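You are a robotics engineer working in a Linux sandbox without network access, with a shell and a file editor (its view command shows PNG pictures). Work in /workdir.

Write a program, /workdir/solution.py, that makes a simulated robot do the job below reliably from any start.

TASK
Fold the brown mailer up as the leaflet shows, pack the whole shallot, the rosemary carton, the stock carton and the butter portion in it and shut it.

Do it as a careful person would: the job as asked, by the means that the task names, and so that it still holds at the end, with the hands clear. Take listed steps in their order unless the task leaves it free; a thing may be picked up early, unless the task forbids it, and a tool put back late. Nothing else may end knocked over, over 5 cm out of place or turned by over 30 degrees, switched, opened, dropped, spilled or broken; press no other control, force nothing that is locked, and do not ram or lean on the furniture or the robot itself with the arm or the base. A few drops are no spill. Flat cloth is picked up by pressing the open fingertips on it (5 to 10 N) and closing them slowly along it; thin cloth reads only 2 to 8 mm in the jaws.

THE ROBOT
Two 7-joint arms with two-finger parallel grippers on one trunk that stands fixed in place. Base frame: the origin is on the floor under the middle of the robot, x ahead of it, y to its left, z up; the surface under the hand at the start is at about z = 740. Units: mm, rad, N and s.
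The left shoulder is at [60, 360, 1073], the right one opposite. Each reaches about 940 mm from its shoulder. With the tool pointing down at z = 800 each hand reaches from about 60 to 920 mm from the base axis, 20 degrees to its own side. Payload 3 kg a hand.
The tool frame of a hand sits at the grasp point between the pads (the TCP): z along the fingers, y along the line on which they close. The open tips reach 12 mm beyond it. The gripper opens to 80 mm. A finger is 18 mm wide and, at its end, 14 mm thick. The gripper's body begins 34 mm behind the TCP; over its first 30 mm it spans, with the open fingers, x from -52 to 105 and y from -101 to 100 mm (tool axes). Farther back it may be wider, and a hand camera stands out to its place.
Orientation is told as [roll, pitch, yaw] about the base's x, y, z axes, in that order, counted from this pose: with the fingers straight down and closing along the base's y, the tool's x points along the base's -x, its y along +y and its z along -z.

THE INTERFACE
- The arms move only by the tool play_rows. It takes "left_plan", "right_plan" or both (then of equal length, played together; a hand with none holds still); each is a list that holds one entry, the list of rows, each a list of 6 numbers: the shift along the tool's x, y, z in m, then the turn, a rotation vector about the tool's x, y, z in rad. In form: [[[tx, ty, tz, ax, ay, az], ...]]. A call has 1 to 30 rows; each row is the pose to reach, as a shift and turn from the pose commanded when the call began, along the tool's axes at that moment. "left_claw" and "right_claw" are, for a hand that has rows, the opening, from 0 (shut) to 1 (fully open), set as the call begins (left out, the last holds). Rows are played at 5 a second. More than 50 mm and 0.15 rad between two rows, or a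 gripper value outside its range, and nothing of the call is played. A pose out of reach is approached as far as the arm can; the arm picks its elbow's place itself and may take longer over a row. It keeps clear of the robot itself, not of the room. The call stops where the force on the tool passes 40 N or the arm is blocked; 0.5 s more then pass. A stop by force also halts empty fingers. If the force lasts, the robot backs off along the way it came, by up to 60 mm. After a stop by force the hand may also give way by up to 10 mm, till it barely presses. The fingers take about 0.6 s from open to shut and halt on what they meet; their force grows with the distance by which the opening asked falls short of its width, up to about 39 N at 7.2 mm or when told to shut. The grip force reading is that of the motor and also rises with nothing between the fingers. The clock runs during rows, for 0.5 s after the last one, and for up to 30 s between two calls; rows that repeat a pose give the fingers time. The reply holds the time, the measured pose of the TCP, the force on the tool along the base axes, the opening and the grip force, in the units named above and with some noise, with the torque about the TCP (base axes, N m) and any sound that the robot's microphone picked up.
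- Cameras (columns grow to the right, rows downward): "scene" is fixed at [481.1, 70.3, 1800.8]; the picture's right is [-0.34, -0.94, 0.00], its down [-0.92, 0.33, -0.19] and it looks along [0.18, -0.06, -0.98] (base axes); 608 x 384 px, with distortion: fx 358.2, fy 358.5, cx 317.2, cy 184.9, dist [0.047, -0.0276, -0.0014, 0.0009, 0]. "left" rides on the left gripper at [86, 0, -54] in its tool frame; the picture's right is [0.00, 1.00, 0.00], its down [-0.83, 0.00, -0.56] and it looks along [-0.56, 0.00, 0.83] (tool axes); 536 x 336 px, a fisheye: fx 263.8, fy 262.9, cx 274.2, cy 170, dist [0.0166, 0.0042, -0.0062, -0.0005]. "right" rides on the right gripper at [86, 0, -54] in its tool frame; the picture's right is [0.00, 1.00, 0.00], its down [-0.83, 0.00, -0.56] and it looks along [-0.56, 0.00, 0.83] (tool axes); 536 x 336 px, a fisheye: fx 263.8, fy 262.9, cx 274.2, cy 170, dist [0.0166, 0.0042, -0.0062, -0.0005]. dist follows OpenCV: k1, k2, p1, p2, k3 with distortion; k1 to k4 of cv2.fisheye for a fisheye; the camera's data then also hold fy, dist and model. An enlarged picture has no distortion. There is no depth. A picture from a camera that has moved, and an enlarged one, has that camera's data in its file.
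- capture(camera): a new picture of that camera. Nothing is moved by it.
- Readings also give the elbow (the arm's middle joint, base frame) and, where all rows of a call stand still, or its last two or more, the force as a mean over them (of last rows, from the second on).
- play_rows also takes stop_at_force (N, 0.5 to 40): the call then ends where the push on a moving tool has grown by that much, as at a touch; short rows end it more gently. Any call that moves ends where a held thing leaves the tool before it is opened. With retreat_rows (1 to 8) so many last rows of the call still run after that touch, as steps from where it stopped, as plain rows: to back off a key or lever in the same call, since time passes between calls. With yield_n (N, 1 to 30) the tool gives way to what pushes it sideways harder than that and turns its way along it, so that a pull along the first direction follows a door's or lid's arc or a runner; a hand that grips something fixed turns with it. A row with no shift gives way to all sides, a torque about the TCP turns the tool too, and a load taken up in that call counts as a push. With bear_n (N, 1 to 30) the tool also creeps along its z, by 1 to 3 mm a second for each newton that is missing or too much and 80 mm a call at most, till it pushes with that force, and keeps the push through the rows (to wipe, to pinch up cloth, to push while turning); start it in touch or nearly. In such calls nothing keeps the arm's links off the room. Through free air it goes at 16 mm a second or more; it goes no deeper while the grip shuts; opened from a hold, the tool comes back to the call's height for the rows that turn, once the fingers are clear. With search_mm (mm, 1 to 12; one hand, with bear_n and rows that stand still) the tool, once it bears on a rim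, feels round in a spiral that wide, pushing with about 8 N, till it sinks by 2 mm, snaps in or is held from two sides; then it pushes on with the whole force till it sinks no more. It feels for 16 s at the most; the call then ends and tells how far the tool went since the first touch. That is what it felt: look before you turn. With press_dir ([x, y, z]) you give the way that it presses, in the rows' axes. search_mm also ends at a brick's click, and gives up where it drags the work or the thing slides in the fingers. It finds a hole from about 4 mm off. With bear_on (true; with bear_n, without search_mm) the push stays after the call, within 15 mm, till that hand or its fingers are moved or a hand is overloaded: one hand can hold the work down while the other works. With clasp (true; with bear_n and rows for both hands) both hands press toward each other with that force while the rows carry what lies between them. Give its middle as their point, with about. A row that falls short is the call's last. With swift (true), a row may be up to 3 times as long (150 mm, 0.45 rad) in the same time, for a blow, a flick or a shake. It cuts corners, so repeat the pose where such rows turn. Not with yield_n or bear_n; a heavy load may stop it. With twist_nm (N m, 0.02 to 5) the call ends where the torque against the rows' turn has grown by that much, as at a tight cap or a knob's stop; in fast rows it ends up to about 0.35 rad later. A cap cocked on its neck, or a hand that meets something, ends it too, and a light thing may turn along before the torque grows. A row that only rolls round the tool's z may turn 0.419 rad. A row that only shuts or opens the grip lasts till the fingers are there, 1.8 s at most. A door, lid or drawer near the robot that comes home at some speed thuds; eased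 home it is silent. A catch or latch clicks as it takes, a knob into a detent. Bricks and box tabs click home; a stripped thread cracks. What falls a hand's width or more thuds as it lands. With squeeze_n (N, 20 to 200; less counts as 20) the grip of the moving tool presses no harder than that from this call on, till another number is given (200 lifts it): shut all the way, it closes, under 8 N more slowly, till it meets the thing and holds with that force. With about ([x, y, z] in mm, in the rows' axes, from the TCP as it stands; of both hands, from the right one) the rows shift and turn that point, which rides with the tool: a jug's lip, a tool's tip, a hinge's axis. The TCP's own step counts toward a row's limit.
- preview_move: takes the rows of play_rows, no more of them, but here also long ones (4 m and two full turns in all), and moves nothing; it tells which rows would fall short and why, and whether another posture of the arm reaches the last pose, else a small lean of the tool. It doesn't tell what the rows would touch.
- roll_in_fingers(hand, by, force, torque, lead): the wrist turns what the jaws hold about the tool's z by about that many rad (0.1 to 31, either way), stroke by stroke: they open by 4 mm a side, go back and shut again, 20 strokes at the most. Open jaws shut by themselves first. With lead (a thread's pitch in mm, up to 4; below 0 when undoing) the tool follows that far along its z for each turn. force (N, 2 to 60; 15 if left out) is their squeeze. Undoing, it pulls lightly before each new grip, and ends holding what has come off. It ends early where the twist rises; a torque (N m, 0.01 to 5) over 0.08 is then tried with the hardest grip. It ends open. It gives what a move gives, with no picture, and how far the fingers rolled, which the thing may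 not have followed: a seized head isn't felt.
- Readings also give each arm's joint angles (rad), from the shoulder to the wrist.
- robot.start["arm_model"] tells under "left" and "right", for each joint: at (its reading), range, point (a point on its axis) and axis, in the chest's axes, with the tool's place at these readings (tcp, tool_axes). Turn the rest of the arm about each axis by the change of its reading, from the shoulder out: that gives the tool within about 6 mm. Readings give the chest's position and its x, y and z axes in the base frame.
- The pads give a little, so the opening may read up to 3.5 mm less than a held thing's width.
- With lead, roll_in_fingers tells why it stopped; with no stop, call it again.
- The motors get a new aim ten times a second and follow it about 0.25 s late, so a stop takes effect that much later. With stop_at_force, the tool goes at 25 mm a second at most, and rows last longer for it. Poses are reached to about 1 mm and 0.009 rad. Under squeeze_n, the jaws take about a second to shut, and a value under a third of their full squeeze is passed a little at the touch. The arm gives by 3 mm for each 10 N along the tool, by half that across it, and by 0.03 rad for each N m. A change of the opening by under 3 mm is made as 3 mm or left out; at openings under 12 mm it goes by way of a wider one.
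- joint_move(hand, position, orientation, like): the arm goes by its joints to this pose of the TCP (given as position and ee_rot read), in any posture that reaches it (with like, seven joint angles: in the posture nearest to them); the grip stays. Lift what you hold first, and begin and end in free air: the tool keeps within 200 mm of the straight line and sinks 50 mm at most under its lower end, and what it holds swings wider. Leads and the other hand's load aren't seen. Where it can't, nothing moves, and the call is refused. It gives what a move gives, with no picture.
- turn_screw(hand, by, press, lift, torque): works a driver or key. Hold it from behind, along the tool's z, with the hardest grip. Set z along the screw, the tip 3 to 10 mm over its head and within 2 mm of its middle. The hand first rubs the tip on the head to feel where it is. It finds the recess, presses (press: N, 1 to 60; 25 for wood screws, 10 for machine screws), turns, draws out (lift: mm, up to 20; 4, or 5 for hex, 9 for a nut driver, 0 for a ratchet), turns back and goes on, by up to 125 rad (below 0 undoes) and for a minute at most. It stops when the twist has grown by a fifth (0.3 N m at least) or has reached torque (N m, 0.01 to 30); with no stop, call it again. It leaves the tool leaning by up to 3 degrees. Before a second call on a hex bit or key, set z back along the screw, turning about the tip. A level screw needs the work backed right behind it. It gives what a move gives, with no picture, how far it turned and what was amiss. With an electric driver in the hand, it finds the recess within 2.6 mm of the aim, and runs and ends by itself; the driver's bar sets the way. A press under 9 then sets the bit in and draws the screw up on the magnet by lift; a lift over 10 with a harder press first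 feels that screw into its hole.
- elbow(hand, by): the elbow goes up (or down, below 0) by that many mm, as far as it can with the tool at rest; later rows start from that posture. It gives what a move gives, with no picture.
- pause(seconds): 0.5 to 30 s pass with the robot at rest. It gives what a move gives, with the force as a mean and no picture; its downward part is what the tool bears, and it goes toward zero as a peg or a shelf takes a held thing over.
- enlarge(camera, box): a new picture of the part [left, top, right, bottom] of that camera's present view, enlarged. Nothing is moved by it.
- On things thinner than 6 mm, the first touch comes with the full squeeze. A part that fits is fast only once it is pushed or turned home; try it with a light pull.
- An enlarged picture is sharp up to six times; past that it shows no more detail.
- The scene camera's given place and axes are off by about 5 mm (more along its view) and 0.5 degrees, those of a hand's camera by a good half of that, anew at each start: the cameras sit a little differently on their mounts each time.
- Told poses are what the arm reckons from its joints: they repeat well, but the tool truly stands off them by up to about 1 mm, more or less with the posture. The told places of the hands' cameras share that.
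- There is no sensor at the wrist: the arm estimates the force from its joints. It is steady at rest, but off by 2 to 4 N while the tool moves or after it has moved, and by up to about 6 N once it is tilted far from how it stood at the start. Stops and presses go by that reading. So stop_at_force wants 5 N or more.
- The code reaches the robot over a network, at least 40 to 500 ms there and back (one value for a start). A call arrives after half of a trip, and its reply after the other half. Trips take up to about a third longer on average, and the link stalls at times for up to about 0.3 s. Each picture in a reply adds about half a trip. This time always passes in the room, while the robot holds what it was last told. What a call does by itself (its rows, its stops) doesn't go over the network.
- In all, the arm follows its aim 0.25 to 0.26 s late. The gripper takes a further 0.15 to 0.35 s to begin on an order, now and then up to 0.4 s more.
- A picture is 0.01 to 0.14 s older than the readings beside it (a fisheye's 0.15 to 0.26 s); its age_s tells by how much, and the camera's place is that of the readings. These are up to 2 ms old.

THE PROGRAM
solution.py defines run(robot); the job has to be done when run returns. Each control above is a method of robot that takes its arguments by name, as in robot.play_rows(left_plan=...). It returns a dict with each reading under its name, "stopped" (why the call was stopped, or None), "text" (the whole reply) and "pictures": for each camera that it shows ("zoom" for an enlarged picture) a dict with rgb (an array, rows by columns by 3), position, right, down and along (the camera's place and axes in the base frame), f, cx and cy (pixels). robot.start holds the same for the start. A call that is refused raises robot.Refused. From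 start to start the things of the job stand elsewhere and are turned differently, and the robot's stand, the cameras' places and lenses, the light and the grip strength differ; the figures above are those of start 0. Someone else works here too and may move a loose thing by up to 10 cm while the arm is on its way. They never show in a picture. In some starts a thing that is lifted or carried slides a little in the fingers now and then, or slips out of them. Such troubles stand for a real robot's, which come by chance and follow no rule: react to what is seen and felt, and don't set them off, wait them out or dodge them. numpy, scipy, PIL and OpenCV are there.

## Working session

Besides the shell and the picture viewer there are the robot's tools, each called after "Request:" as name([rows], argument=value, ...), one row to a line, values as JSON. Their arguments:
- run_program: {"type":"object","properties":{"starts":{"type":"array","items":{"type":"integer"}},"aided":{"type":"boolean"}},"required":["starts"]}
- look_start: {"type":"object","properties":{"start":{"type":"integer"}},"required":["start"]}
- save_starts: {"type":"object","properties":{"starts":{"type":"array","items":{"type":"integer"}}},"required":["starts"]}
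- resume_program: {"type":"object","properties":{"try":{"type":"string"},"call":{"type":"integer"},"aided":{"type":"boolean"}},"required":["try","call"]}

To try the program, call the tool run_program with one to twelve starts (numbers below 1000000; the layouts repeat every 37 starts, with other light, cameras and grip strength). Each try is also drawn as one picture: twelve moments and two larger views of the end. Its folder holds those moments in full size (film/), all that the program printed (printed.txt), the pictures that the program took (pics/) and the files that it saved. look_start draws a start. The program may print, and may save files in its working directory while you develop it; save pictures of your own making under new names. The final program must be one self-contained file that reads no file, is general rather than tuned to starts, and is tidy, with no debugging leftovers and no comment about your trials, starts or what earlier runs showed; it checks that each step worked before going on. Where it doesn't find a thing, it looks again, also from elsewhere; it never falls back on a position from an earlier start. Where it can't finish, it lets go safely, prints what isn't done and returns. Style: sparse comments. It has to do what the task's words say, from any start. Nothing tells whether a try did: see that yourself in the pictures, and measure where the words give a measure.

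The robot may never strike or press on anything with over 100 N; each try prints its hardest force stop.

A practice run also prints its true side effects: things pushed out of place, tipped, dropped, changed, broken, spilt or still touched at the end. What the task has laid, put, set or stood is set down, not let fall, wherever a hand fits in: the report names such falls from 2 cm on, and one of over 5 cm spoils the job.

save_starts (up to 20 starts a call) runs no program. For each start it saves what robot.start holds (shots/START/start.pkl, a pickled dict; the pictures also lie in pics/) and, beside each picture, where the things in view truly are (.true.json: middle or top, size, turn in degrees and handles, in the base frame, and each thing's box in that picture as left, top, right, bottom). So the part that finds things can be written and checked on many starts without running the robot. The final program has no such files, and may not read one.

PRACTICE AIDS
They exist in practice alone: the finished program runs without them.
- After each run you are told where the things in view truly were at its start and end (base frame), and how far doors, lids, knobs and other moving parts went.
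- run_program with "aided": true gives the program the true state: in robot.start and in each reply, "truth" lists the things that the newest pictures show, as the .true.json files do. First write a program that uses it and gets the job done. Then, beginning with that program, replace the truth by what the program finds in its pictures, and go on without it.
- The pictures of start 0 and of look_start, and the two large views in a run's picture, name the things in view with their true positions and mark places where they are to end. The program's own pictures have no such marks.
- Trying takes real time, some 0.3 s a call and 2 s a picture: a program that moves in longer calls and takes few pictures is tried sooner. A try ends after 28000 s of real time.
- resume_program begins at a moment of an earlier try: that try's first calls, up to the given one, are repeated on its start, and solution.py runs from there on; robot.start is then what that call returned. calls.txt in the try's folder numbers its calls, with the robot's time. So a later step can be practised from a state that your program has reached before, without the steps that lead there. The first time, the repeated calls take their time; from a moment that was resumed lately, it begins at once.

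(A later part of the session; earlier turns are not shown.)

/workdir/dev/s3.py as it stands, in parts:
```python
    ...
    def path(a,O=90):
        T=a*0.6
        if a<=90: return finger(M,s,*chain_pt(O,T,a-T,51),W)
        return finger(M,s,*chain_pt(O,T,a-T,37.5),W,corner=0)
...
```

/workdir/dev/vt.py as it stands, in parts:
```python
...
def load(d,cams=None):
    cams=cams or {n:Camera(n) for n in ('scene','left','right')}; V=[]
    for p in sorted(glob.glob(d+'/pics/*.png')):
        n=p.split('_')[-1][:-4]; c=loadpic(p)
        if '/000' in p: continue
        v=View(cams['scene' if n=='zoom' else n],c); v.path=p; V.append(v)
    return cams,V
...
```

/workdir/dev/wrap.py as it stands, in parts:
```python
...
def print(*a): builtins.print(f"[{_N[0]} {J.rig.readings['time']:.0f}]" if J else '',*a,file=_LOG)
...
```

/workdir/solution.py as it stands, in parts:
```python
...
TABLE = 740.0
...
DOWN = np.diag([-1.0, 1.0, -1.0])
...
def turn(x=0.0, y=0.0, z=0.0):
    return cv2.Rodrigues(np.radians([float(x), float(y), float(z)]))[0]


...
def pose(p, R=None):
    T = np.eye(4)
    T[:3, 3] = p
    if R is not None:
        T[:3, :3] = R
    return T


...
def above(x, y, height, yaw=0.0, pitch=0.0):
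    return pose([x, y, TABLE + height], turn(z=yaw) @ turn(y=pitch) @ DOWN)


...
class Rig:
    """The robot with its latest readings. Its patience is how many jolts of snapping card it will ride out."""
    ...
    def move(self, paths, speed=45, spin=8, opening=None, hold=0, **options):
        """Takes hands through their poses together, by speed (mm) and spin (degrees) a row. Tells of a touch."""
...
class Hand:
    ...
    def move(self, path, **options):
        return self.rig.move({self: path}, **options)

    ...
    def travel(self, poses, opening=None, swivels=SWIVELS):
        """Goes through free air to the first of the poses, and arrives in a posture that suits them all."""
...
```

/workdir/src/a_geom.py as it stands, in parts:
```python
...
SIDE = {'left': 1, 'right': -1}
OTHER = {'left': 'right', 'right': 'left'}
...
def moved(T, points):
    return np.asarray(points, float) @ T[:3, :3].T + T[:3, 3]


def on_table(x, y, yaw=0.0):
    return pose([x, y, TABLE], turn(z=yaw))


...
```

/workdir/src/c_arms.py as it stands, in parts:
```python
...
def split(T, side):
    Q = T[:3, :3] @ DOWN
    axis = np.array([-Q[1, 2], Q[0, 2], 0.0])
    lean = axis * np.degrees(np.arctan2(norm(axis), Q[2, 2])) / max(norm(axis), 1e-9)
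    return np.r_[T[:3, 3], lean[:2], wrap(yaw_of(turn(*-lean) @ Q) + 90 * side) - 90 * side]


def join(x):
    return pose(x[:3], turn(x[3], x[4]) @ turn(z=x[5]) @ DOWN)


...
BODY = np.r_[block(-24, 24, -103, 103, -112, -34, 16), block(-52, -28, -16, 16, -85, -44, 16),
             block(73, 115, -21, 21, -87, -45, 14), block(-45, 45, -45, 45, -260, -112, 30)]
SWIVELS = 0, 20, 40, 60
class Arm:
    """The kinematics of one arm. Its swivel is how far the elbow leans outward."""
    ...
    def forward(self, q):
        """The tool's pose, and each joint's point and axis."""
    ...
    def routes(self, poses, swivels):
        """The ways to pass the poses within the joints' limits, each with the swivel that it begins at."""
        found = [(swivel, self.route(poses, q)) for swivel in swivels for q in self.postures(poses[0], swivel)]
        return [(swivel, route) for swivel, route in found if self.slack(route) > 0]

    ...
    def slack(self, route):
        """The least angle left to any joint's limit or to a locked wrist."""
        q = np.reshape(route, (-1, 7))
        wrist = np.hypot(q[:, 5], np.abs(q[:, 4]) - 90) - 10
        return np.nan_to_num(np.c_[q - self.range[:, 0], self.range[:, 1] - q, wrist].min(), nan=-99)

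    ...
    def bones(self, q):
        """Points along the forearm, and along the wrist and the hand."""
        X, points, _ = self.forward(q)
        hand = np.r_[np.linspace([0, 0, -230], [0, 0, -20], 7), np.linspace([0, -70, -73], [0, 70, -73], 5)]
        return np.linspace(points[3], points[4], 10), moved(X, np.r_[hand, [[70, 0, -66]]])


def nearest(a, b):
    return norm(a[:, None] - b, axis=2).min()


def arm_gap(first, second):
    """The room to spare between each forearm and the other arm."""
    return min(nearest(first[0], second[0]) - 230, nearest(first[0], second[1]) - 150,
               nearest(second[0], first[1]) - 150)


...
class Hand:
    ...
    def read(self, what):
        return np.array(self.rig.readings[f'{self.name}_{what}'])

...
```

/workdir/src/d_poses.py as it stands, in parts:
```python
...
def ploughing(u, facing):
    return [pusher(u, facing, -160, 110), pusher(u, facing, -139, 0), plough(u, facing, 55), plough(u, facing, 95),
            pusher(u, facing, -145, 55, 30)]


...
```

View /workdir/view/a.png

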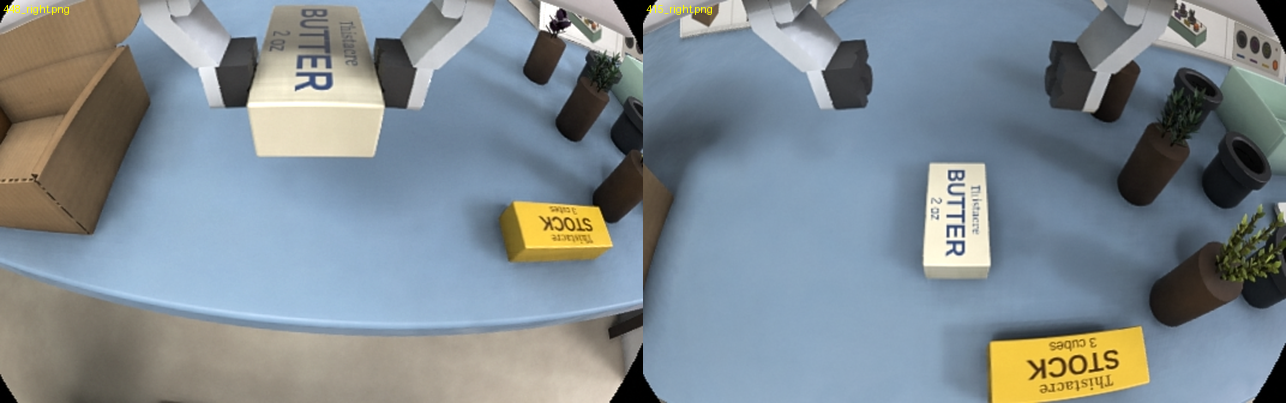

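```bash
cd /workdir; cat dev/tv.py | head -40; python3 dev/tv.py 082 30 386 392 r | cut -c1-200;  python3 dev/tv.py 082 30 410 431 r | cut -c1-200; python3 - <<'E'
import json
for l in open('/workdir/runs/082_start30/trace.jsonl'):
    d=json.loads(l)
    if d['n'] in (388,389,390,391,414,415,416,417,428,429): print(d['n'],d['c'],d['right_position'],[round(x*57.3) for x in d['right_joint angles']],d['right_elbow'],d['right_wrist_force'],d['note'][:200])
E
```

```text
"""tv.py run start a b hand(l/r/b) [angle keys,...]"""
import sys,json,glob,numpy as np
r,st,a,b,h=sys.argv[1:6]; keys=sys.argv[6].split(',') if len(sys.argv)>6 else []
for l in open(glob.glob(f'/workdir/runs/{r}*_start{st}/trace.jsonl')[0]):
    d=json.loads(l)
    if not int(a)<=d['n']<=int(b) or d['c'] in('capture','enlarge'): continue
    B=d['box']; x,y,w=(d['tm'] or [B['x'],B['y'],B['yaw']])[:3]; c,s=np.cos(np.radians(w)),np.sin(np.radians(w)); R=np.array([[c,s,0],[-s,c,0],[0,0,1]])
    o=[]
    for H in {'l':['left'],'r':['right'],'b':['left','right']}[h]:
        p=R@(np.array(d[H+'_position'])-[x,y,740]); F=R@d[H+'_wrist_force']; o.append('(%.1f %.1f %.1f) F(%.0f %.0f %.0f) w%.1f'%(*p,*F,d[H+'_grip_width']))
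    print(d['n'],'%.0f'%d['time'],d['c'][0]+d['c'][1],d['at'].split('<')[0].split(':')[-1],*o,*[f"{k}={d['ta'][k]:.0f}" for k in keys if k in d['ta']],*(['z%.0f'%d['tm'][3]] if d['tm'] and abs(d['tm'][3]-741.5)>1 else []),'click' if 'click' in d['note'] else '','STOP' if 'stopped' in d['note'] else '')
387 842 jo 1418 (3.9 7.3 302.0) F(1 1 -1) w79.6  
388 843 pl 1418 (3.8 7.2 301.9) F(1 1 -1) w79.6  
390 847 jo 1295 (375.9 8.1 135.0) F(-0 -1 -0) w79.6  
391 849 pl 1295 (375.9 8.1 134.9) F(-0 -1 -0) w59.6  
410 882 pl 1175 (318.4 -22.1 279.9) F(-0 -0 0) w79.6  
413 886 jo 1418 (3.5 7.7 302.0) F(-0 -0 0) w79.6  
414 888 pl 1418 (3.6 7.9 301.8) F(-0 0 -0) w79.6  
416 890 jo 1295 (177.3 50.3 223.6) F(-1 1 -0) w79.6  STOP
417 891 pl 1197 (177.8 50.8 223.4) F(-1 1 -1) w79.6  
418 892 pl 1193 (177.4 50.5 229.9) F(0 2 -2) w79.6  
419 894 pl 1196 (174.4 54.9 298.9) F(-1 -1 -3) w79.6  
420 895 pl 1197 (174.1 55.5 309.3) F(-1 -1 -2) w79.6  
421 898 jo 1175 (318.5 -22.3 280.0) F(-2 -0 -0) w79.6  
422 900 pl 1175 (318.4 -22.1 280.0) F(-2 -0 -1) w79.6  
423 901 pl 1175 (318.5 -22.5 280.1) F(-1 -1 -1) w79.6  
426 905 jo 1418 (3.1 8.1 301.8) F(1 -0 -2) w79.6  
427 906 pl 1418 (3.0 7.6 302.1) F(1 -1 -2) w79.6  
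429 909 jo 1295 (169.8 52.9 225.4) F(-4 0 -0) w79.6  STOP
430 910 pl 1197 (169.6 53.5 225.3) F(-2 0 2) w79.6 z743  
431 911 pl 1193 (169.9 52.8 230.5) F(-2 0 -2) w79.6  
388 play_rows [477.8, -3.0, 1041.9] [-40, 18, 85, 120, -21, 61, 51] [192.0, -364.0, 1372.2] [1.3, -0.6, -1.0] 
389 capture [477.8, -3.0, 1041.9] [-40, 18, 85, 120, -21, 61, 51] [192.0, -364.0, 1372.2] [1.3, -0.6, -1.0] taken
390 joint_move [504.3, -374.4, 875.0] [-91, 57, 85, 142, -71, 62, 45] [139.1, -629.0, 1240.0] [-0.8, 0.4, -0.3] 
391 play_rows [504.3, -374.4, 874.9] [-91, 57, 85, 142, -71, 62, 45] [139.1, -629.0, 1240.0] [-0.8, 0.4, -0.4] 
414 play_rows [478.4, -2.7, 1041.8] [-40, 18, 85, 120, -21, 61, 51] [193.0, -364.1, 1371.1] [0.0, 0.4, -0.1] 
415 capture [478.4, -2.7, 1041.8] [-40, 18, 85, 120, -21, 61, 51] [193.0, -364.1, 1371.1] [0.0, 0.4, -0.1] taken
416 joint_move [533.2, -173.2, 963.6] [-59, 32, 85, 128, -39, 61, 48] [218.8, -467.0, 1337.1] [0.7, 1.2, -0.2] stops so far: 1, the hardest at 40 N / stopped (right hand): the force on the tool passed its limit at 40 N (the readings are from after the stop); the commanded pose is now the measured one
417 play_rows [533.7, -173.7, 963.4] [-59, 32, 85, 128, -39, 61, 49] [220.1, -466.8, 1337.0] [1.3, 0.6, -0.9] stops so far: 1, the hardest at 40 N
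428 capture [478.1, -2.2, 1042.1] [-40, 18, 85, 120, -21, 60, 51] [191.8, -363.8, 1371.9] [-0.5, -1.2, -1.7] taken
429 joint_move [532.8, -168.0, 965.4] [-59, 32, 85, 128, -39, 60, 49] [220.1, -466.1, 1337.2] [0.1, 3.6, -0.2] stops so far: 2, the hardest at 40 N / stopped (right hand): the force on the tool passed its limit at 40 N (the readings are from after the stop); the commanded pose is now the measured one
```

```bash
cd /workdir; cat > dev/meet.py <<'E'
import sys,json,glob,pickle,re,numpy as np
sys.path.insert(0,'/workdir/dev')
exec(''.join(open(f'/workdir/src/{f}.py').read() for f in ('a_geom','b_vision','c_arms')))
st=pickle.load(open(sorted(glob.glob('/workdir/shots/*/start.pkl'))[0],'rb'))
A={h:Arm(st,h) for h in SIDE}
for f in sorted(glob.glob('/workdir/runs/*/trace.jsonl')):
    for l in open(f):
        if 'would meet' not in l: continue
        d=json.loads(l)
        if 'right_joint angles' not in d: continue
        q={h:np.degrees(d[h+'_joint angles']) for h in SIDE}; B={h:A[h].bones(q[h]) for h in SIDE}
        h='left' if 'left hand out' in d['note'] else 'right'
        X,P,_=A[h].forward(q[h])
        if "body" in d['note']: print(f.split('/')[3],d['n'],h,'BODY tcp',X[:3,3].round(),'wrist',P[4].round(),P[6].round(),'elbow',P[3].round(),'minx hand',moved(X,BODY)[moved(X,BODY)[:,0].argmin()].round())
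        else:
            o=OTHER[h]; up_={k:np.linspace(A[k].forward(q[k])[1][1],A[k].forward(q[k])[1][3],10) for k in SIDE}
            print(f.split('/')[3],d['n'],h,'ARM ff %.0f fh %.0f hf %.0f hh %.0f uf %.0f fu %.0f'%(nearest(B[h][0],B[o][0]),nearest(B[h][0],B[o][1]),nearest(B[h][1],B[o][0]),nearest(B[h][1],B[o][1]),nearest(up_[h],B[o][0]),nearest(up_[o],B[h][0])),'gap %.0f'%arm_gap(B[h],B[o]))
E
python3 dev/meet.py | cut -c1-200 | awk '!seen[$1 $3 $4]++' | tail -30; python3 dev/tv.py 082 15 44 58 b | cut -c1-200
```

```text
064_start5 8 right ARM ff 299 fh 163 hf 307 hh 134 uf 467 fu 691 gap 13
065_start5 5 right ARM ff 298 fh 149 hf 312 hh 138 uf 436 fu 686 gap -1
069_start5 3 right ARM ff 288 fh 196 hf 201 hh 43 uf 599 fu 593 gap 46
081_start10 42 right BODY tcp [ 314. -338.  799.] wrist [ 266. -367. 1017.] [ 330. -337.  897.] elbow [ 140. -397. 1387.] minx hand [ 215. -332.  849.]
081_start15 57 right ARM ff 253 fh 260 hf 175 hh 163 uf 591 fu 475 gap 23
081_start4 52 right ARM ff 260 fh 258 hf 177 hh 140 uf 605 fu 462 gap 27
082_start15 57 right ARM ff 252 fh 258 hf 174 hh 164 uf 587 fu 473 gap 22
082_start23 80 left BODY tcp [324. 128. 841.] wrist [ 316.  248. 1031.] [304. 147. 937.] elbow [ 200.  429. 1360.] minx hand [ 210.  175. 1079.]
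44 92 jo 1175 (-386.5 154.4 280.1) F(0 1 0) w57.4 (407.2 -289.1 310.2) F(-1 -1 0) w80.2  
45 93 pl 1175 (-386.5 154.6 280.2) F(0 0 0) w80.2 (407.3 -289.3 310.2) F(-1 -1 0) w80.2  
46 94 pl 1178 (-386.5 154.6 280.2) F(0 0 0) w80.2 (407.3 -289.3 310.2) F(-1 -1 0) w80.2  
47 97 jo 1468 (-37.5 13.4 124.3) F(-0 -0 1) w80.2 (405.6 -292.5 310.2) F(-2 -1 -0) w80.2  
48 98 pl 1468 (-37.8 13.7 124.5) F(-1 0 1) w80.2 (405.6 -292.3 310.2) F(-2 -1 -0) w80.2  
49 99 pl 1469 (-37.5 12.9 28.2) F(-0 0 2) w80.2 (405.5 -292.5 310.2) F(-0 -1 0) w80.2  
50 102 pl 1470 (-37.9 13.7 17.6) F(-6 -3 18) w80.2 (405.3 -292.6 310.4) F(0 -0 -0) w80.2  
51 104 jo 1471 (-37.9 13.6 17.7) F(-6 -4 19) w80.2 (183.7 -232.8 230.9) F(-0 -1 -0) w80.2  
52 106 jo 1471 (-38.1 13.8 17.7) F(-5 -3 17) w80.2 (72.7 -202.5 190.9) F(-0 -0 2) w80.2  
53 107 pl 1193 (-38.1 13.8 17.9) F(-2 -1 5) w80.2 (73.6 -201.9 191.5) F(-1 0 2) w80.2  
54 108 pl 1196 (-37.9 44.2 80.3) F(-1 -0 -1) w80.2 (73.6 -201.9 191.5) F(-1 0 2) w80.2  
55 110 pl 1197 (-38.4 43.9 199.6) F(-0 -0 -1) w80.2 (73.6 -201.9 191.5) F(-2 -0 1) w80.2  
56 111 pl 1193 (-37.9 43.9 199.5) F(-0 -0 -1) w80.2 (73.3 -202.3 198.0) F(-1 -0 -1) w80.2  
57 112 pl 1196 (-37.9 44.0 199.5) F(0 -0 -1) w80.2 (61.0 -183.6 220.9) F(0 -1 2) w80.2  
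58 115 jo 1175 (-385.3 157.2 279.9) F(-0 -1 1) w80.2 (60.7 -183.5 220.8) F(-1 -0 1) w80.2  
```

```bash
cd /workdir; cat > dev/meet2.py <<'E'
import sys,json,glob,pickle,re,numpy as np
exec(''.join(open(f'/workdir/src/{f}.py').read() for f in ('a_geom','b_vision','c_arms')))
st=pickle.load(open(sorted(glob.glob('/workdir/shots/*/start.pkl'))[0],'rb'))
A={h:Arm(st,h) for h in SIDE}
print(np.round(A['left'].points),np.round(A['left'].axes,2),A['left'].tool.round(2))
def segs(h,q):
    X,P,D=A[h].forward(q)
    # wrist centre: closest point on axis5 to axis6
    def cp(p,d,p2,d2):
        t=np.linalg.lstsq(np.c_[d,-d2],p2-p,rcond=None)[0]; return p+t[0]*d
    W=cp(P[4],D[4],P[5],D[5]); top=cp(P[6],D[6],P[5],D[5])
    K=[P[1],P[3],W,top,moved(X,[0,0,-112]),X[:3,3]]
    return [np.linspace(a,b,12) for a,b in zip(K,K[1:])]
names=['up','fo','w','fl','ha']
T=[];N=[]
seen=set()
for f in sorted(glob.glob('/workdir/runs/*/trace.jsonl')):
    for l in open(f):
        d=json.loads(l)
        if 'right_joint angles' not in d or d['c'] in('capture','enlarge'): continue
        if norm(np.array(d['left_position'])-d['right_position'])>420: continue
        q={h:np.degrees(d[h+'_joint angles']) for h in SIDE}
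        key=tuple(np.round(np.r_[q['left'],q['right']]/2)); trig='meet the other' in d['note']
        if key in seen and not trig: continue
        seen.add(key)
        L,R=segs('left',q['left']),segs('right',q['right'])
        M=np.array([[nearest(a,b) for b in R] for a in L]); M=np.minimum(M,M.T)
        v=M[np.triu_indices(5)][5:]
        (T if trig else N).append((f.split('/')[3],d['n'],v))
lab=[names[i]+'-'+names[j] for i,j in zip(*np.triu_indices(5))][5:]
print(lab)
for f,n,v in T: print('T',f,n,v.round().astype(int))
V=np.array([v for _,_,v in N]); print(len(V))
for k in range(len(lab)):
    i=V[:,k].argmin(); print('N',lab[k],N[i][0],N[i][1],V[i].round().astype(int))
pickle.dump((T,N),open('/tmp/meet.pkl','wb'))
E
python3 dev/meet2.py
```

```text
[[ 60. 360.   0.]
 [ 60. 360.   0.]
 [ 72. 359. 316.]
 [154. 346. 312.]
 [528. 289. 210.]
 [528. 289. 210.]
 [615. 275. 103.]] [[ 0.    0.   -1.  ]
 [ 0.09  1.    0.  ]
 [-0.04  0.   -1.  ]
 [ 0.15  0.99 -0.  ]
 [-0.88  0.14  0.46]
 [ 0.15  0.99  0.  ]
 [-0.   -0.    1.  ]] [[ -1.    0.    0.  615.4]
 [  0.    1.    0.  275.4]
 [ -0.    0.   -1.    2.6]
 [  0.    0.    0.    1. ]]Traceback (most recent call last):
  File "/workdir/dev/meet2.py", line 20, in <module>
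    if 'right_joint angles' not in d or d['c'] in('capture','enlarge'): continue
                                        ~^^^^^
KeyError: 'c'
```

```bash
cd /workdir; sed -i "s/d\['c'\] in/d.get('c') in/; s/in d\['note'\]/in d.get('note','')/" dev/meet2.py; python3 dev/meet2.py | tail -n +17
```

```text
['fo-fo', 'fo-w', 'fo-fl', 'fo-ha', 'w-w', 'w-fl', 'w-ha', 'fl-fl', 'fl-ha', 'ha-ha']
T 064_start5 8 [299 219 202 202 224 208 208 211 188 170]
T 065_start5 5 [298 222 195 195 245 216 214 216 175 146]
T 069_start5 3 [288 202 202 231 144 140 153 133 130 122]
T 081_start15 57 [253 193 193 260 191 174 174 174 174 200]
T 081_start15 75 [254 191 191 263 190 177 177 177 177 200]
T 081_start15 93 [256 193 193 264 193 178 178 178 178 201]
T 081_start15 111 [255 192 192 263 191 177 177 177 177 200]
T 081_start4 52 [260 191 191 259 190 177 177 177 177 188]
T 081_start4 68 [259 190 190 261 190 182 182 182 182 189]
T 081_start4 84 [260 191 191 262 191 183 183 183 183 190]
T 081_start4 100 [258 190 190 262 190 181 181 181 181 189]
T 082_start15 57 [252 192 192 258 190 173 173 173 173 199]
T 082_start15 75 [253 191 191 262 190 176 176 176 176 200]
T 082_start15 93 [252 191 191 263 190 177 176 177 176 200]
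T 082_start15 111 [253 192 192 263 191 177 177 177 177 200]
1352
N fo-fo 074_start31 118 [231 204 201 210 204 201 210 190 184 139]
N fo-w 065_start5 4 [271 188 175 176 238 211 210 231 191 159]
N fo-fl 065_start5 4 [271 188 175 176 238 211 210 231 191 159]
N fo-ha 065_start5 4 [271 188 175 176 238 211 210 231 191 159]
N w-w 074_start31 118 [231 204 201 210 204 201 210 190 184 139]
N w-fl 081_start4 50 [286 227 227 260 222 182 177 182 177 196]
N w-ha 081_start4 50 [286 227 227 260 222 182 177 182 177 196]
N fl-fl 081_start4 50 [286 227 227 260 222 182 177 182 177 196]
N fl-ha 074_start31 83 [279 258 243 236 263 240 231 202 156 102]
N ha-ha 074_start31 83 [279 258 243 236 263 240 231 202 156 102]
```

```bash
cd /workdir; cat >> dev/meet2.py <<'E'
E
cat > dev/m3.py <<'E'
import sys,json,glob,pickle,re,numpy as np
np.set_printoptions(suppress=True,linewidth=200)
src=open('/workdir/dev/meet2.py').read()
exec(src[:src.index("T=[];N=[]")].replace('print(np.round','(np.round'))
exec(open('/workdir/src/d_poses.py').read())
def show(q):
    L,R=segs('left',q['left']),segs('right',q['right'])
    M=np.array([[nearest(a,b) for b in R] for a in L]); print(M.round().astype(int))
    for S in L,R: print([s[-1].round().astype(int).tolist() for s in S])
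for l in open('/workdir/runs/082_start15/trace.jsonl'):
    d=json.loads(l)
    if d['n'] in (50,51,52):
        q={h:np.degrees(d[h+'_joint angles']) for h in SIDE}; print(d['n'],{h:v.round() for h,v in q.items()}); show(q); M=on_table(d['box']['x'],d['box']['y'],d['box']['yaw'])
for f in (0,180):
  for sw,r in A['right'].routes(M@ploughing(-38,f),SWIVELS):
    print(f,sw,r[0].round(),A['right'].slack(r).round(),[round(arm_gap(A['left'].bones(q['left']),A['right'].bones(x))) for x in r])
    if sw==20: show({'left':q['left'],'right':r[0]})
E
python3 dev/m3.py; tail -5 runs/082_start15/calls.txt | cut -c1-300; sed -n 50,55p runs/082_start15/calls.txt | cut -c1-400
```

```text
50 {'left': array([   5.,   50.,   37.,  109.,   -9.,   44., -116.]), 'right': array([ -28.,  -31.,  -18.,  152.,   11.,   63., -109.])}
[[697 738 869 903 885]
 [593 714 721 699 641]
 [593 703 703 667 604]
 [592 703 703 667 599]
 [591 718 718 674 599]]
[[339, 287, 1227], [485, 38, 961], [547, -23, 944], [509, -38, 859], [463, -56, 758]]
[[-38, -337, 1384], [245, -576, 1254], [304, -641, 1245], [320, -613, 1155], [339, -580, 1050]]
51 {'left': array([   5.,   50.,   37.,  109.,   -9.,   44., -116.]), 'right': array([-36., -30.,  46., 155.,   5.,  80., -83.])}
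[[641 569 575 597 632]
 [593 416 384 383 390]
 [593 408 358 358 366]
 [592 408 358 358 365]
 [591 439 390 374 374]]
[[339, 287, 1227], [485, 38, 961], [547, -23, 944], [509, -38, 859], [463, -56, 758]]
[[9, -250, 1376], [349, -287, 1183], [423, -297, 1138], [373, -322, 1061], [315, -352, 971]]
52 {'left': array([   5.,   50.,   37.,  109.,   -9.,   44., -116.]), 'right': array([-30., -18.,  67., 151.,  -0.,  78., -69.])}
[[641 444 436 436 509]
 [593 296 223 223 259]
 [593 302 222 222 256]
 [592 321 234 234 257]
 [591 352 267 260 261]]
[[339, 287, 1227], [485, 38, 961], [547, -23, 944], [509, -38, 859], [463, -56, 758]]
[[38, -260, 1383], [321, -147, 1136], [385, -121, 1081], [347, -175, 1012], [302, -238, 931]]
0 20 [-75.  21. 109. 166. -45.  29. -34.] 8.0 [40, 61, 30, 11, 66]
[[702 525 442 442 480]
 [593 345 272 254 254]
 [593 345 276 254 254]
 [592 356 303 262 235]
 [591 361 315 262 213]]
[[339, 287, 1227], [485, 38, 961], [547, -23, 944], [509, -38, 859], [463, -56, 758]]
[[158, -425, 1378], [269, -209, 1069], [289, -124, 1069], [290, -124, 974], [290, -124, 862]]
0 40 [-65.  40.  96. 163. -66.  45. -21.] 11.0 [40, 55, 44, 12, 80]
0 40 [115. -40. -84. 163. -66.  45. -21.] 11.0 [40, 55, 44, 12, 80]
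0 60 [-63.  60.  92. 162. -78.  62. -15.] 7.0 [40, 55, 44, 12, 80]
0 60 [117. -60. -88. 162. -78.  62. -15.] 7.0 [40, 55, 44, 12, 80]
180 40 [ -65.   40.   96.  163.  -66.   45. -201.] 8.0 [40, 54, 44, 12, 80]
180 40 [ 115.  -40.  -84.  163.  -66.   45. -201.] 8.0 [40, 54, 44, 12, 80]
180 60 [ -63.   60.   92.  162.  -78.   62. -195.] 7.0 [40, 55, 44, 12, 80]
180 60 [ 117.  -60.  -88.  162.  -78.   62. -195.] 7.0 [40, 55, 44, 12, 80]
111 209.5 s play_rows
112 212.0 s joint_move
113 213.0 s play_rows
114 215.9 s joint_move
115 217.0 s play_rows
50 101.5 s play_rows
51 104.2 s joint_move
52 105.7 s joint_move
53 106.9 s play_rows
54 108.5 s play_rows
55 109.8 s play_rows
```

```bash
cd /workdir; python3 - <<'E'
src=''.join(open(f'/workdir/src/{f}.py').read() for f in ('a_geom','b_vision','c_arms'))
src+='''
import json
def run(robot):
    rig=Rig(robot); h=rig.left; out=open('probe.jsonl','w',buffering=1)
    rig.right.travel(above(340,-580,310,60,-20),80,(0,20))
    for y,height,yaw,lean,sw in [(0,110,0,0,40),(0,110,-90,0,40),(0,110,-180,0,40),(120,110,0,0,40),(120,110,-90,0,20),(120,110,-180,0,40),(120,110,60,0,60),
            (220,110,0,0,40),(220,110,-90,0,60),(220,110,-180,0,60),(0,80,0,25,40),(0,80,-90,25,40),(0,80,-180,25,40),(130,80,-90,25,40),(130,80,0,25,60),
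            (-80,110,-90,0,40),(-80,110,-180,0,40),(0,110,-180,-25,40),(0,110,0,-25,40),(0,110,-90,-25,40),(120,110,-180,-25,40),(0,250,-180,0,40),(0,250,0,0,40),(360,110,0,-20,40),(260,110,0,-20,40)]:
        def P(x): return pose([x,y,TABLE+height],turn(y=-lean)@turn(z=yaw)@DOWN)
        x0=470
        try:
            h.travel(P(x0),0,[sw])
            h.move([P(x) for x in range(x0,100,-15)],speed=16)
        except Failed as e: pass
        R=rig.readings
        out.write(json.dumps(dict(a=[y,height,yaw,lean,sw],q=list(R['left_joint angles']),p=list(R['left_position']),t=[l for l in R['text'].split('\\n') if 'reach' in l or 'stopped' in l]))+'\\n')
        try: h.move(pose([120,0,0])@h.aim)
        except Failed as e: pass
'''
open('solution.py','w').write(src)
E
```

```text
(no output)
```

Request:
run_program(starts=[30])

```text
start 30: the program ran to its end; ended at 331 s after 115 calls; force stops 0; side effects: none; picture: runs/083_start30/film.png
truly, at the start (base frame, mm): brown mailer middle [567.0, -3.0, 742.0], turned 128.0 degrees; whole shallot middle [552.0, 348.0, 755.0], turned 35.0 degrees; brown mailer inside top [564.0, -6.0, 743.0], turned 128.0 degrees; rosemary carton middle [462.0, 319.0, 751.0], turned 103.0 degrees; stock carton middle [415.0, -323.0, 751.0], turned 92.0 degrees; butter portion middle [536.0, -365.0, 751.0], turned -98.0 degrees; purple basil seedling middle [650.0, -520.0, 791.0], turned -90.0 degrees; rosemary seedling middle [555.0, -520.0, 791.0], turned -90.0 degrees; brown mailer left back ear middle [572.0, -171.0, 742.0], turned to -0.0 degrees (shut 90.0, open 0.0); brown mailer left lid wing middle [482.0, -222.0, 742.0], turned to -0.0 degrees (shut 90.0, open 0.0); brown mailer right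 front ear middle [563.0, 165.0, 742.0], turned to -0.0 degrees (shut 90.0, open 0.0); golden thyme seedling middle [460.0, -520.0, 791.0], turned -90.0 degrees; brown mailer left inner wall middle [695.0, -169.0, 742.0], turned to -0.0 degrees (shut 90.0, open 0.0); brown mailer right inner wall middle [439.0, 162.0, 742.0], turned to -0.0 degrees (shut 90.0, open 0.0); brown mailer left wall top middle [674.0, -141.0, 742.0], turned to -0.0 degrees (shut 90.0, open 0.0); brown mailer right wall top middle [460.0, 135.0, 742.0], turned to -0.0 degrees (shut 90.0, open 0.0)
truly, at the end (base frame, mm): brown mailer middle [567.0, -3.0, 742.0], turned 128.0 degrees; whole shallot middle [552.0, 348.0, 755.0], turned 35.0 degrees; brown mailer inside top [564.0, -6.0, 743.0], turned 128.0 degrees; rosemary carton middle [462.0, 319.0, 751.0], turned 103.0 degrees; stock carton middle [415.0, -323.0, 751.0], turned 92.0 degrees; butter portion middle [536.0, -365.0, 751.0], turned -98.0 degrees; brown mailer right inner wall middle [439.0, 162.0, 742.0], turned to -0.0 degrees (shut 90.0, open 0.0); brown mailer right wall top middle [460.0, 135.0, 742.0], turned to -0.0 degrees (shut 90.0, open 0.0); golden thyme seedling middle [460.0, -520.0, 791.0], turned -90.0 degrees; brown mailer right back ear middle [406.0, 44.0, 742.0], turned to -0.0 degrees (shut 90.0, open 0.0); planting cup middle [460.0, -620.0, 766.0], turned -90.0 degrees; brown mailer right outer wall middle [482.0, 108.0, 742.0], turned to 0.0 degrees (shut 90.0, open 0.0); brown mailer right lid wing middle [334.0, -31.0, 742.0], turned to -0.0 degrees (shut 90.0, open 0.0); rosemary seedling middle [555.0, -520.0, 791.0], turned -90.0 degrees; brown mailer right front ear middle [563.0, 165.0, 742.0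], turned to -0.0 degrees (shut 90.0, open 0.0); planting cup middle [555.0, -620.0, 766.0], turned -90.0 degrees
truly, parts that move: brown mailer left back ear turns from 90 (shut) to 0 (open) degrees: -0 at the start, -0 to -0 on the way, -0 at the end; brown mailer left lid wing turns from 90 (shut) to 0 (open) degrees: -0 at the start, -0 to -0 on the way, -0 at the end; brown mailer right front ear turns from 90 (shut) to 0 (open) degrees: -0 at the start, -0 to -0 on the way, -0 at the end; brown mailer left inner wall turns from 90 (shut) to 0 (open) degrees: -0 at the start, -0 to -0 on the way, -0 at the end; brown mailer right inner wall turns from 90 (shut) to 0 (open) degrees: -0 at the start, -0 to -0 on the way, -0 at the end; brown mailer left wall top turns from 90 (shut) to 0 (open) degrees: -0 at the start, -0 to -0 on the way, -0 at the end; brown mailer right wall top turns from 90 (shut) to 0 (open) degrees: -0 at the start, -0 to -0 on the way, -0 at the end; brown mailer right outer wall turns from 90 (shut) to 0 (open) degrees: 0 at the start, 0 to 0 on the way, 0 at the end
```

```bash
cd /workdir; cat > dev/m4.py <<'E'
import sys,json,glob,pickle,re,numpy as np
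np.set_printoptions(suppress=True,linewidth=200)
src=open('/workdir/dev/meet2.py').read()
exec(src[:src.index("T=[];N=[]")].replace('print(np.round','(np.round'))
for l in open('/workdir/runs/083_start30/probe.jsonl'):
    d=json.loads(l); q=np.degrees(d['q']); S=segs('left',q); X=A['left'].forward(q)[0]; B=moved(X,BODY[BODY[:,2]>-113])
    t=' '.join(d['t']); why=re.findall(r'\(row \d+: ([^;(]*)',t)
    print(d['a'],why[:1],'q4 %.0f'%q[3],'W',S[1][-1].round(),'top',S[2][-1].round(),'tcp',X[:3,3].round(),'minx',B[B[:,0].argmin()].round())
E
python3 dev/m4.py | sed "s/the arm would meet the robot's //" | cut -c1-170
```

```text
[0, 110, 0, 0, 40] [] q4 161 W [ 135.   84. 1057.] top [ 108.    0. 1057.] tcp [109.  -0. 850.] minx [ -6. -21. 937.]
[0, 110, -90, 0, 40] [] q4 158 W [ 158.   72. 1058.] top [ 108.   -0. 1057.] tcp [109.   0. 850.] minx [  6. -24. 962.]
[0, 110, -180, 0, 40] [] q4 156 W [ 167.   67. 1058.] top [ 110.    0. 1058.] tcp [110.   0. 851.] minx [ 58.  16. 936.]
[120, 110, 0, 0, 40] ['joint 4 at its end '] q4 174 W [  68.  147. 1057.] top [ 152.  118. 1057.] tcp [151. 119. 850.] minx [ 36. 139. 895.]
[120, 110, -90, 0, 20] ['joint 4 at its end '] q4 174 W [  68.  147. 1057.] top [ 152.  118. 1057.] tcp [151. 118. 850.] minx [ 48.  95. 884.]
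[120, 110, -180, 0, 40] ['joint 4 at its end '] q4 174 W [  69.  146. 1057.] top [ 152.  117. 1057.] tcp [153. 118. 850.] minx [100. 134. 935.]
[120, 110, 60, 0, 60] [] q4 162 W [ 185.  111. 1057.] top [ 273.  118. 1057.] tcp [273. 118. 850.] minx [221. 102. 894.]
[220, 110, 0, 0, 40] ['joint 4 at its end '] q4 174 W [ 193.  193. 1057.] top [ 277.  219. 1057.] tcp [276. 219. 850.] minx [161. 240. 895.]
[220, 110, -90, 0, 60] ['joint 4 at its end '] q4 174 W [ 193.  193. 1056.] top [ 277.  219. 1056.] tcp [277. 219. 849.] minx [174. 195. 961.]
[220, 110, -180, 0, 60] ['joint 4 at its end '] q4 174 W [ 192.  193. 1057.] top [ 276.  218. 1057.] tcp [276. 219. 850.] minx [224. 203. 894.]
[0, 80, 0, 25, 40] [] q4 161 W [  60.   78. 1025.] top [  23.   -0. 1008.] tcp [110.  -0. 820.] minx [-31. -21. 850.]
[0, 80, -90, 25, 40] [] q4 154 W [  92.   40. 1041.] top [  21.    0. 1007.] tcp [110.  -0. 820.] minx [-31.  24. 878.]
[0, 80, -180, 25, 40] [] q4 154 W [  92.   40. 1041.] top [  21.    0. 1007.] tcp [110.  -0. 820.] minx [ 22.  45. 902.]
[130, 80, -90, 25, 40] ['joint 4 at its end '] q4 174 W [ 160.  174. 1039.] top [  91.  130. 1007.] tcp [178. 129. 819.] minx [ 38. 106. 877.]
[130, 80, 0, 25, 60] ["body"] q4 167 W [ 262.  215. 1018.] top [ 240.  131. 1008.] tcp [328. 130. 820.] minx [187. 151. 850.]
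[-80, 110, -90, 0, 40] [] q4 145 W [ 153.   -3. 1057.] top [ 109.  -80. 1057.] tcp [110. -80. 850.] minx [  6. -56. 962.]
[-80, 110, -180, 0, 40] [] q4 143 W [ 164.  -11. 1058.] top [ 110.  -80. 1058.] tcp [110. -80. 851.] minx [ 58. -64. 935.]
[0, 110, -180, -25, 40] [] q4 155 W [ 219.   84. 1028.] top [ 197.   -1. 1038.] tcp [110.  -0. 850.] minx [ 81.  15. 912.]
[0, 110, 0, -25, 40] [] q4 158 W [ 151.   73. 1059.] top [ 197.   -0. 1038.] tcp [110.  -0. 850.] minx [ 24.  20. 939.]
[0, 110, -90, -25, 40] [] q4 158 W [ 189.   87. 1042.] top [ 197.   -1. 1038.] tcp [110.  -0. 850.] minx [ 30. -24. 925.]
[120, 110, -180, -25, 40] [] q4 172 W [ 122.  145. 1074.] top [ 198.  120. 1038.] tcp [110. 120. 850.] minx [ 82. 104. 912.]
[0, 250, -180, 0, 40] [] q4 156 W [ 141.   82. 1198.] top [ 110.   -0. 1198.] tcp [110.  -0. 991.] minx [  58.   16. 1076.]
[0, 250, 0, 0, 40] [] q4 156 W [ 139.   82. 1197.] top [ 110.   -1. 1197.] tcp [111.  -0. 990.] minx [  -5.   20. 1077.]
[360, 110, 0, -20, 40] ['joint 2, 4 at its end '] q4 174 W [ 262.  290. 1063.] top [ 312.  360. 1044.] tcp [242. 360. 850.] minx [149. 339. 931.]
[260, 110, 0, -20, 40] ['joint 2, 4 at its end '] q4 174 W [ 218.  216. 1072.] top [ 291.  258. 1045.] tcp [220. 259. 851.] minx [127. 239. 932.]
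```

```bash
cd /workdir; cat > dev/m5.py <<'E'
import sys,json,glob,pickle,re,numpy as np
np.set_printoptions(suppress=True,linewidth=200)
src=open('/workdir/dev/meet2.py').read()
exec(src[:src.index("T=[];N=[]")].replace('print(np.round','(np.round'))
print(A['left'].range.round())
def show(tag,h,q):
    S=segs(h,q); X=A[h].forward(q)[0]; cam=moved(X,[94,0,-66]); ends=moved(X,[[0,90,-73],[0,-90,-73]])
    base=np.linspace([60,360*SIDE[h],740],[60,360*SIDE[h],1073],12)
    print(tag,q.round().astype(int),'cam-fo %.0f cam-up %.0f cam-base %.0f end-fo %.0f end-base %.0f w-base %.0f w-up %.0f'%(nearest(cam[None],S[1]),nearest(cam[None],S[0]),nearest(cam[None],base),nearest(ends,S[1]),nearest(ends,base),nearest(S[2],base),nearest(S[2],S[0])))
for l in open('/workdir/runs/083_start30/probe.jsonl'):
    d=json.loads(l); t=' '.join(d['t'])
    if d['a'][0]>100: show('BODY' if 'body' in t else 'ok  ','left',np.degrees(d['q']))
for f,n,h in (('081_start10',42,'right'),('082_start23',80,'left'),('082_start23',82,'left'),('082_start23',79,'left'),('082_start23',78,'left')):
    for l in open(f'/workdir/runs/{f}/trace.jsonl'):
        d=json.loads(l)
        if d['n']==n: show(f+str(n),h,np.degrees(d[h+'_joint angles'])); print(d['note'][:250])
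E
python3 dev/m5.py
```

```text
[[-164.  164.]
 [ -99.   99.]
 [-164.  164.]
 [  21.  174.]
 [-164.  164.]
 [ -33.  179.]
 [-209.  119.]]
ok   [ 13 -79  91 174  90  79  19] cam-fo 144 cam-up 288 cam-base 242 end-fo 169 end-base 177 w-base 214 w-up 214
ok   [ 13 -79  91 174  90  79 -71] cam-fo 176 cam-up 234 cam-base 174 end-fo 137 end-base 241 w-base 214 w-up 214
ok   [  12  -79   92  174   90   78 -161] cam-fo 228 cam-up 344 cam-base 306 end-fo 169 end-base 178 w-base 215 w-up 215
ok   [ -22  -79   92  162   89   79 -184] cam-fo 230 cam-up 421 cam-base 391 end-fo 181 end-base 261 w-base 279 w-up 275
ok   [-24 -79  91 174  90  79 -17] cam-fo 144 cam-up 244 cam-base 187 end-fo 171 end-base 222 w-base 214 w-up 214
ok   [ -24  -79   92  174   90   79 -107] cam-fo 204 cam-up 272 cam-base 222 end-fo 137 end-base 189 w-base 214 w-up 214
ok   [ -23  -79   92  174   90   79 -197] cam-fo 229 cam-up 375 cam-base 341 end-fo 171 end-base 222 w-base 214 w-up 214
ok   [ 47  -6  15 174 -90  20  60] cam-fo 168 cam-up 254 cam-base 164 end-fo 142 end-base 231 w-base 211 w-up 214
BODY [ -63   87   78  167 -125   91  105] cam-fo 202 cam-up 362 cam-base 277 end-fo 136 end-base 275 w-base 248 w-up 253
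ok   [  13  -30   65  172   66   58 -163] cam-fo 229 cam-up 354 cam-base 290 end-fo 171 end-base 170 w-base 223 w-up 223
ok   [-55 -98  95 174  80 111 -53] cam-fo 158 cam-up 173 cam-base 116 end-fo 144 end-base 225 w-base 214 w-up 214
ok   [-32 -99  93 174  84 116 -29] cam-fo 132 cam-up 186 cam-base 138 end-fo 162 end-base 186 w-base 214 w-up 214
081_start1042 [ 86  -6 -90 174 -24  17 -79] cam-fo 183 cam-up 358 cam-base 289 end-fo 135 end-base 178 w-base 206 w-up 214
right hand out of reach, approached as far as the arm can: row 1 (row 1: the arm would meet the robot's body; short by 3.0 mm and 0.017 rad)
082_start2380 [ 123  -22 -102  162  -96   14  -22] cam-fo 145 cam-up 389 cam-base 351 end-fo 167 end-base 245 w-base 280 w-up 278
left hand out of reach, approached as far as the arm can: row 11 (row 11: the arm would meet the robot's body; short by 6.0 mm and 0.035 rad)
082_start2382 [ 131   -8 -108  162  -88    2  -24] cam-fo 146 cam-up 386 cam-base 351 end-fo 165 end-base 245 w-base 276 w-up 275
left hand out of reach, approached as far as the arm can: row 1 (row 1: the arm would meet the robot's body; short by 14.0 mm and 0.0 rad)
082_start2379 [ 139  -50 -116  147 -131   32   -2] cam-fo 141 cam-up 465 cam-base 421 end-fo 182 end-base 326 w-base 336 w-up 339

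082_start2378 [ 139  -50 -116  147 -131   32   -2] cam-fo 141 cam-up 465 cam-base 421 end-fo 182 end-base 326 w-base 336 w-up 339
```

```bash
cd /workdir; cat > dev/m6.py <<'E'
import json,glob,numpy as np
best={}
for f in sorted(glob.glob('/workdir/runs/*/trace.jsonl')):
    for l in open(f):
        d=json.loads(l)
        for h in('left','right'):
            if h+'_joint angles' not in d: continue
            q=np.degrees(d[h+'_joint angles'])
            if q[5]<45:
                k=(h,int(np.round(q[6]/20))*20)
                if k not in best or q[5]<best[k][0][5]: best[k]=(q,f.split('/')[3],d['n'],d.get('at','').split(':')[0],'BODY' if 'body' in d.get('note','') else '')
for k in sorted(best): print(k,best[k][0].round().astype(int).tolist(),*best[k][1:])
E
python3 dev/m6.py
```

```text
('left', -200) [143, -30, -112, 127, 153, -33, -207] 056_start5 7  
('left', -180) [160, -60, -112, 122, 107, -33, -178] 056_start5 2  
('left', -160) [-52, 43, 53, 144, -19, 11, -169] 074_start5 92 unpinch 
('left', -140) [-115, -17, 160, 164, 94, 6, -130] 081_start4 30 pick 
('left', -120) [20, 15, 12, 167, 56, -4, -121] 074_start31 38 pick 
('left', -100) [5, 15, 11, 140, 101, 25, -109] 082_start10 250 fold_ear 
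('left', -80) [8, 20, -1, 153, 4, 7, -73] 082_start30 47 pick 
('left', -60) [-98, 1, 122, 173, -3, 17, -56] 081_start4 29 pick 
('left', -40) [26, 19, -14, 158, 53, 6, -40] 081_start31 39 set_down 
('left', -20) [131, -8, -108, 162, -88, 2, -24] 082_start23 81 back_off 
('left', 0) [-1, 23, 3, 146, -5, 11, 6] 082_start15 32 set_down 
('left', 20) [8, 26, 20, 139, 1, 12, 24] 082_start10 295 move 
('left', 40) [-62, 48, 54, 150, -49, 10, 34] 081_start31 112 unpinch 
('left', 60) [15, 24, 14, 140, -21, 17, 51] 082_start30 354 lock_side 
('left', 80) [12, 31, -1, 129, 1, 20, 74] 074_start4 16 pick 
('left', 100) [-12, 25, -1, 141, 2, 14, 102] 080_start14 544 pick 
('right', -160) [107, -34, -118, 131, -47, 43, -156] 082_start10 44 carry 
('right', -140) [13, 33, 21, 120, 135, 3, -133] 075_start14 377 fold_ear 
('right', -120) [16, 31, 18, 122, 130, 5, -128] 075_start14 347 fold_ear 
('right', -100) [-33, 38, 45, 147, 7, 1, -92] 074_start5 115 raise_back 
('right', -80) [33, 14, -2, 167, 45, 1, -71] 082_start23 50 pick 
('right', -60) [127, -17, -138, 167, -51, 18, -60] 082_start10 42 pick 
('right', -40) [-49, 35, 45, 158, -63, -1, -34] 074_start31 266 fold_ear 
('right', -20) [-33, 33, 37, 155, -63, -6, -28] 074_start31 267 fold_ear 
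('right', 0) [-1, 23, 13, 149, 22, 7, -8] 074_start14 412 lift_side 
('right', 20) [8, 20, -1, 153, 2, 7, 26] 081_start31 15 pick 
('right', 40) [3, 27, 23, 140, -7, 11, 31] 082_start10 347 move 
('right', 60) [23, 26, 7, 133, -21, 26, 50] 082_start10 344 move 
('right', 80) [-10, 38, 41, 129, -52, 31, 74] 070_start5 4  
```

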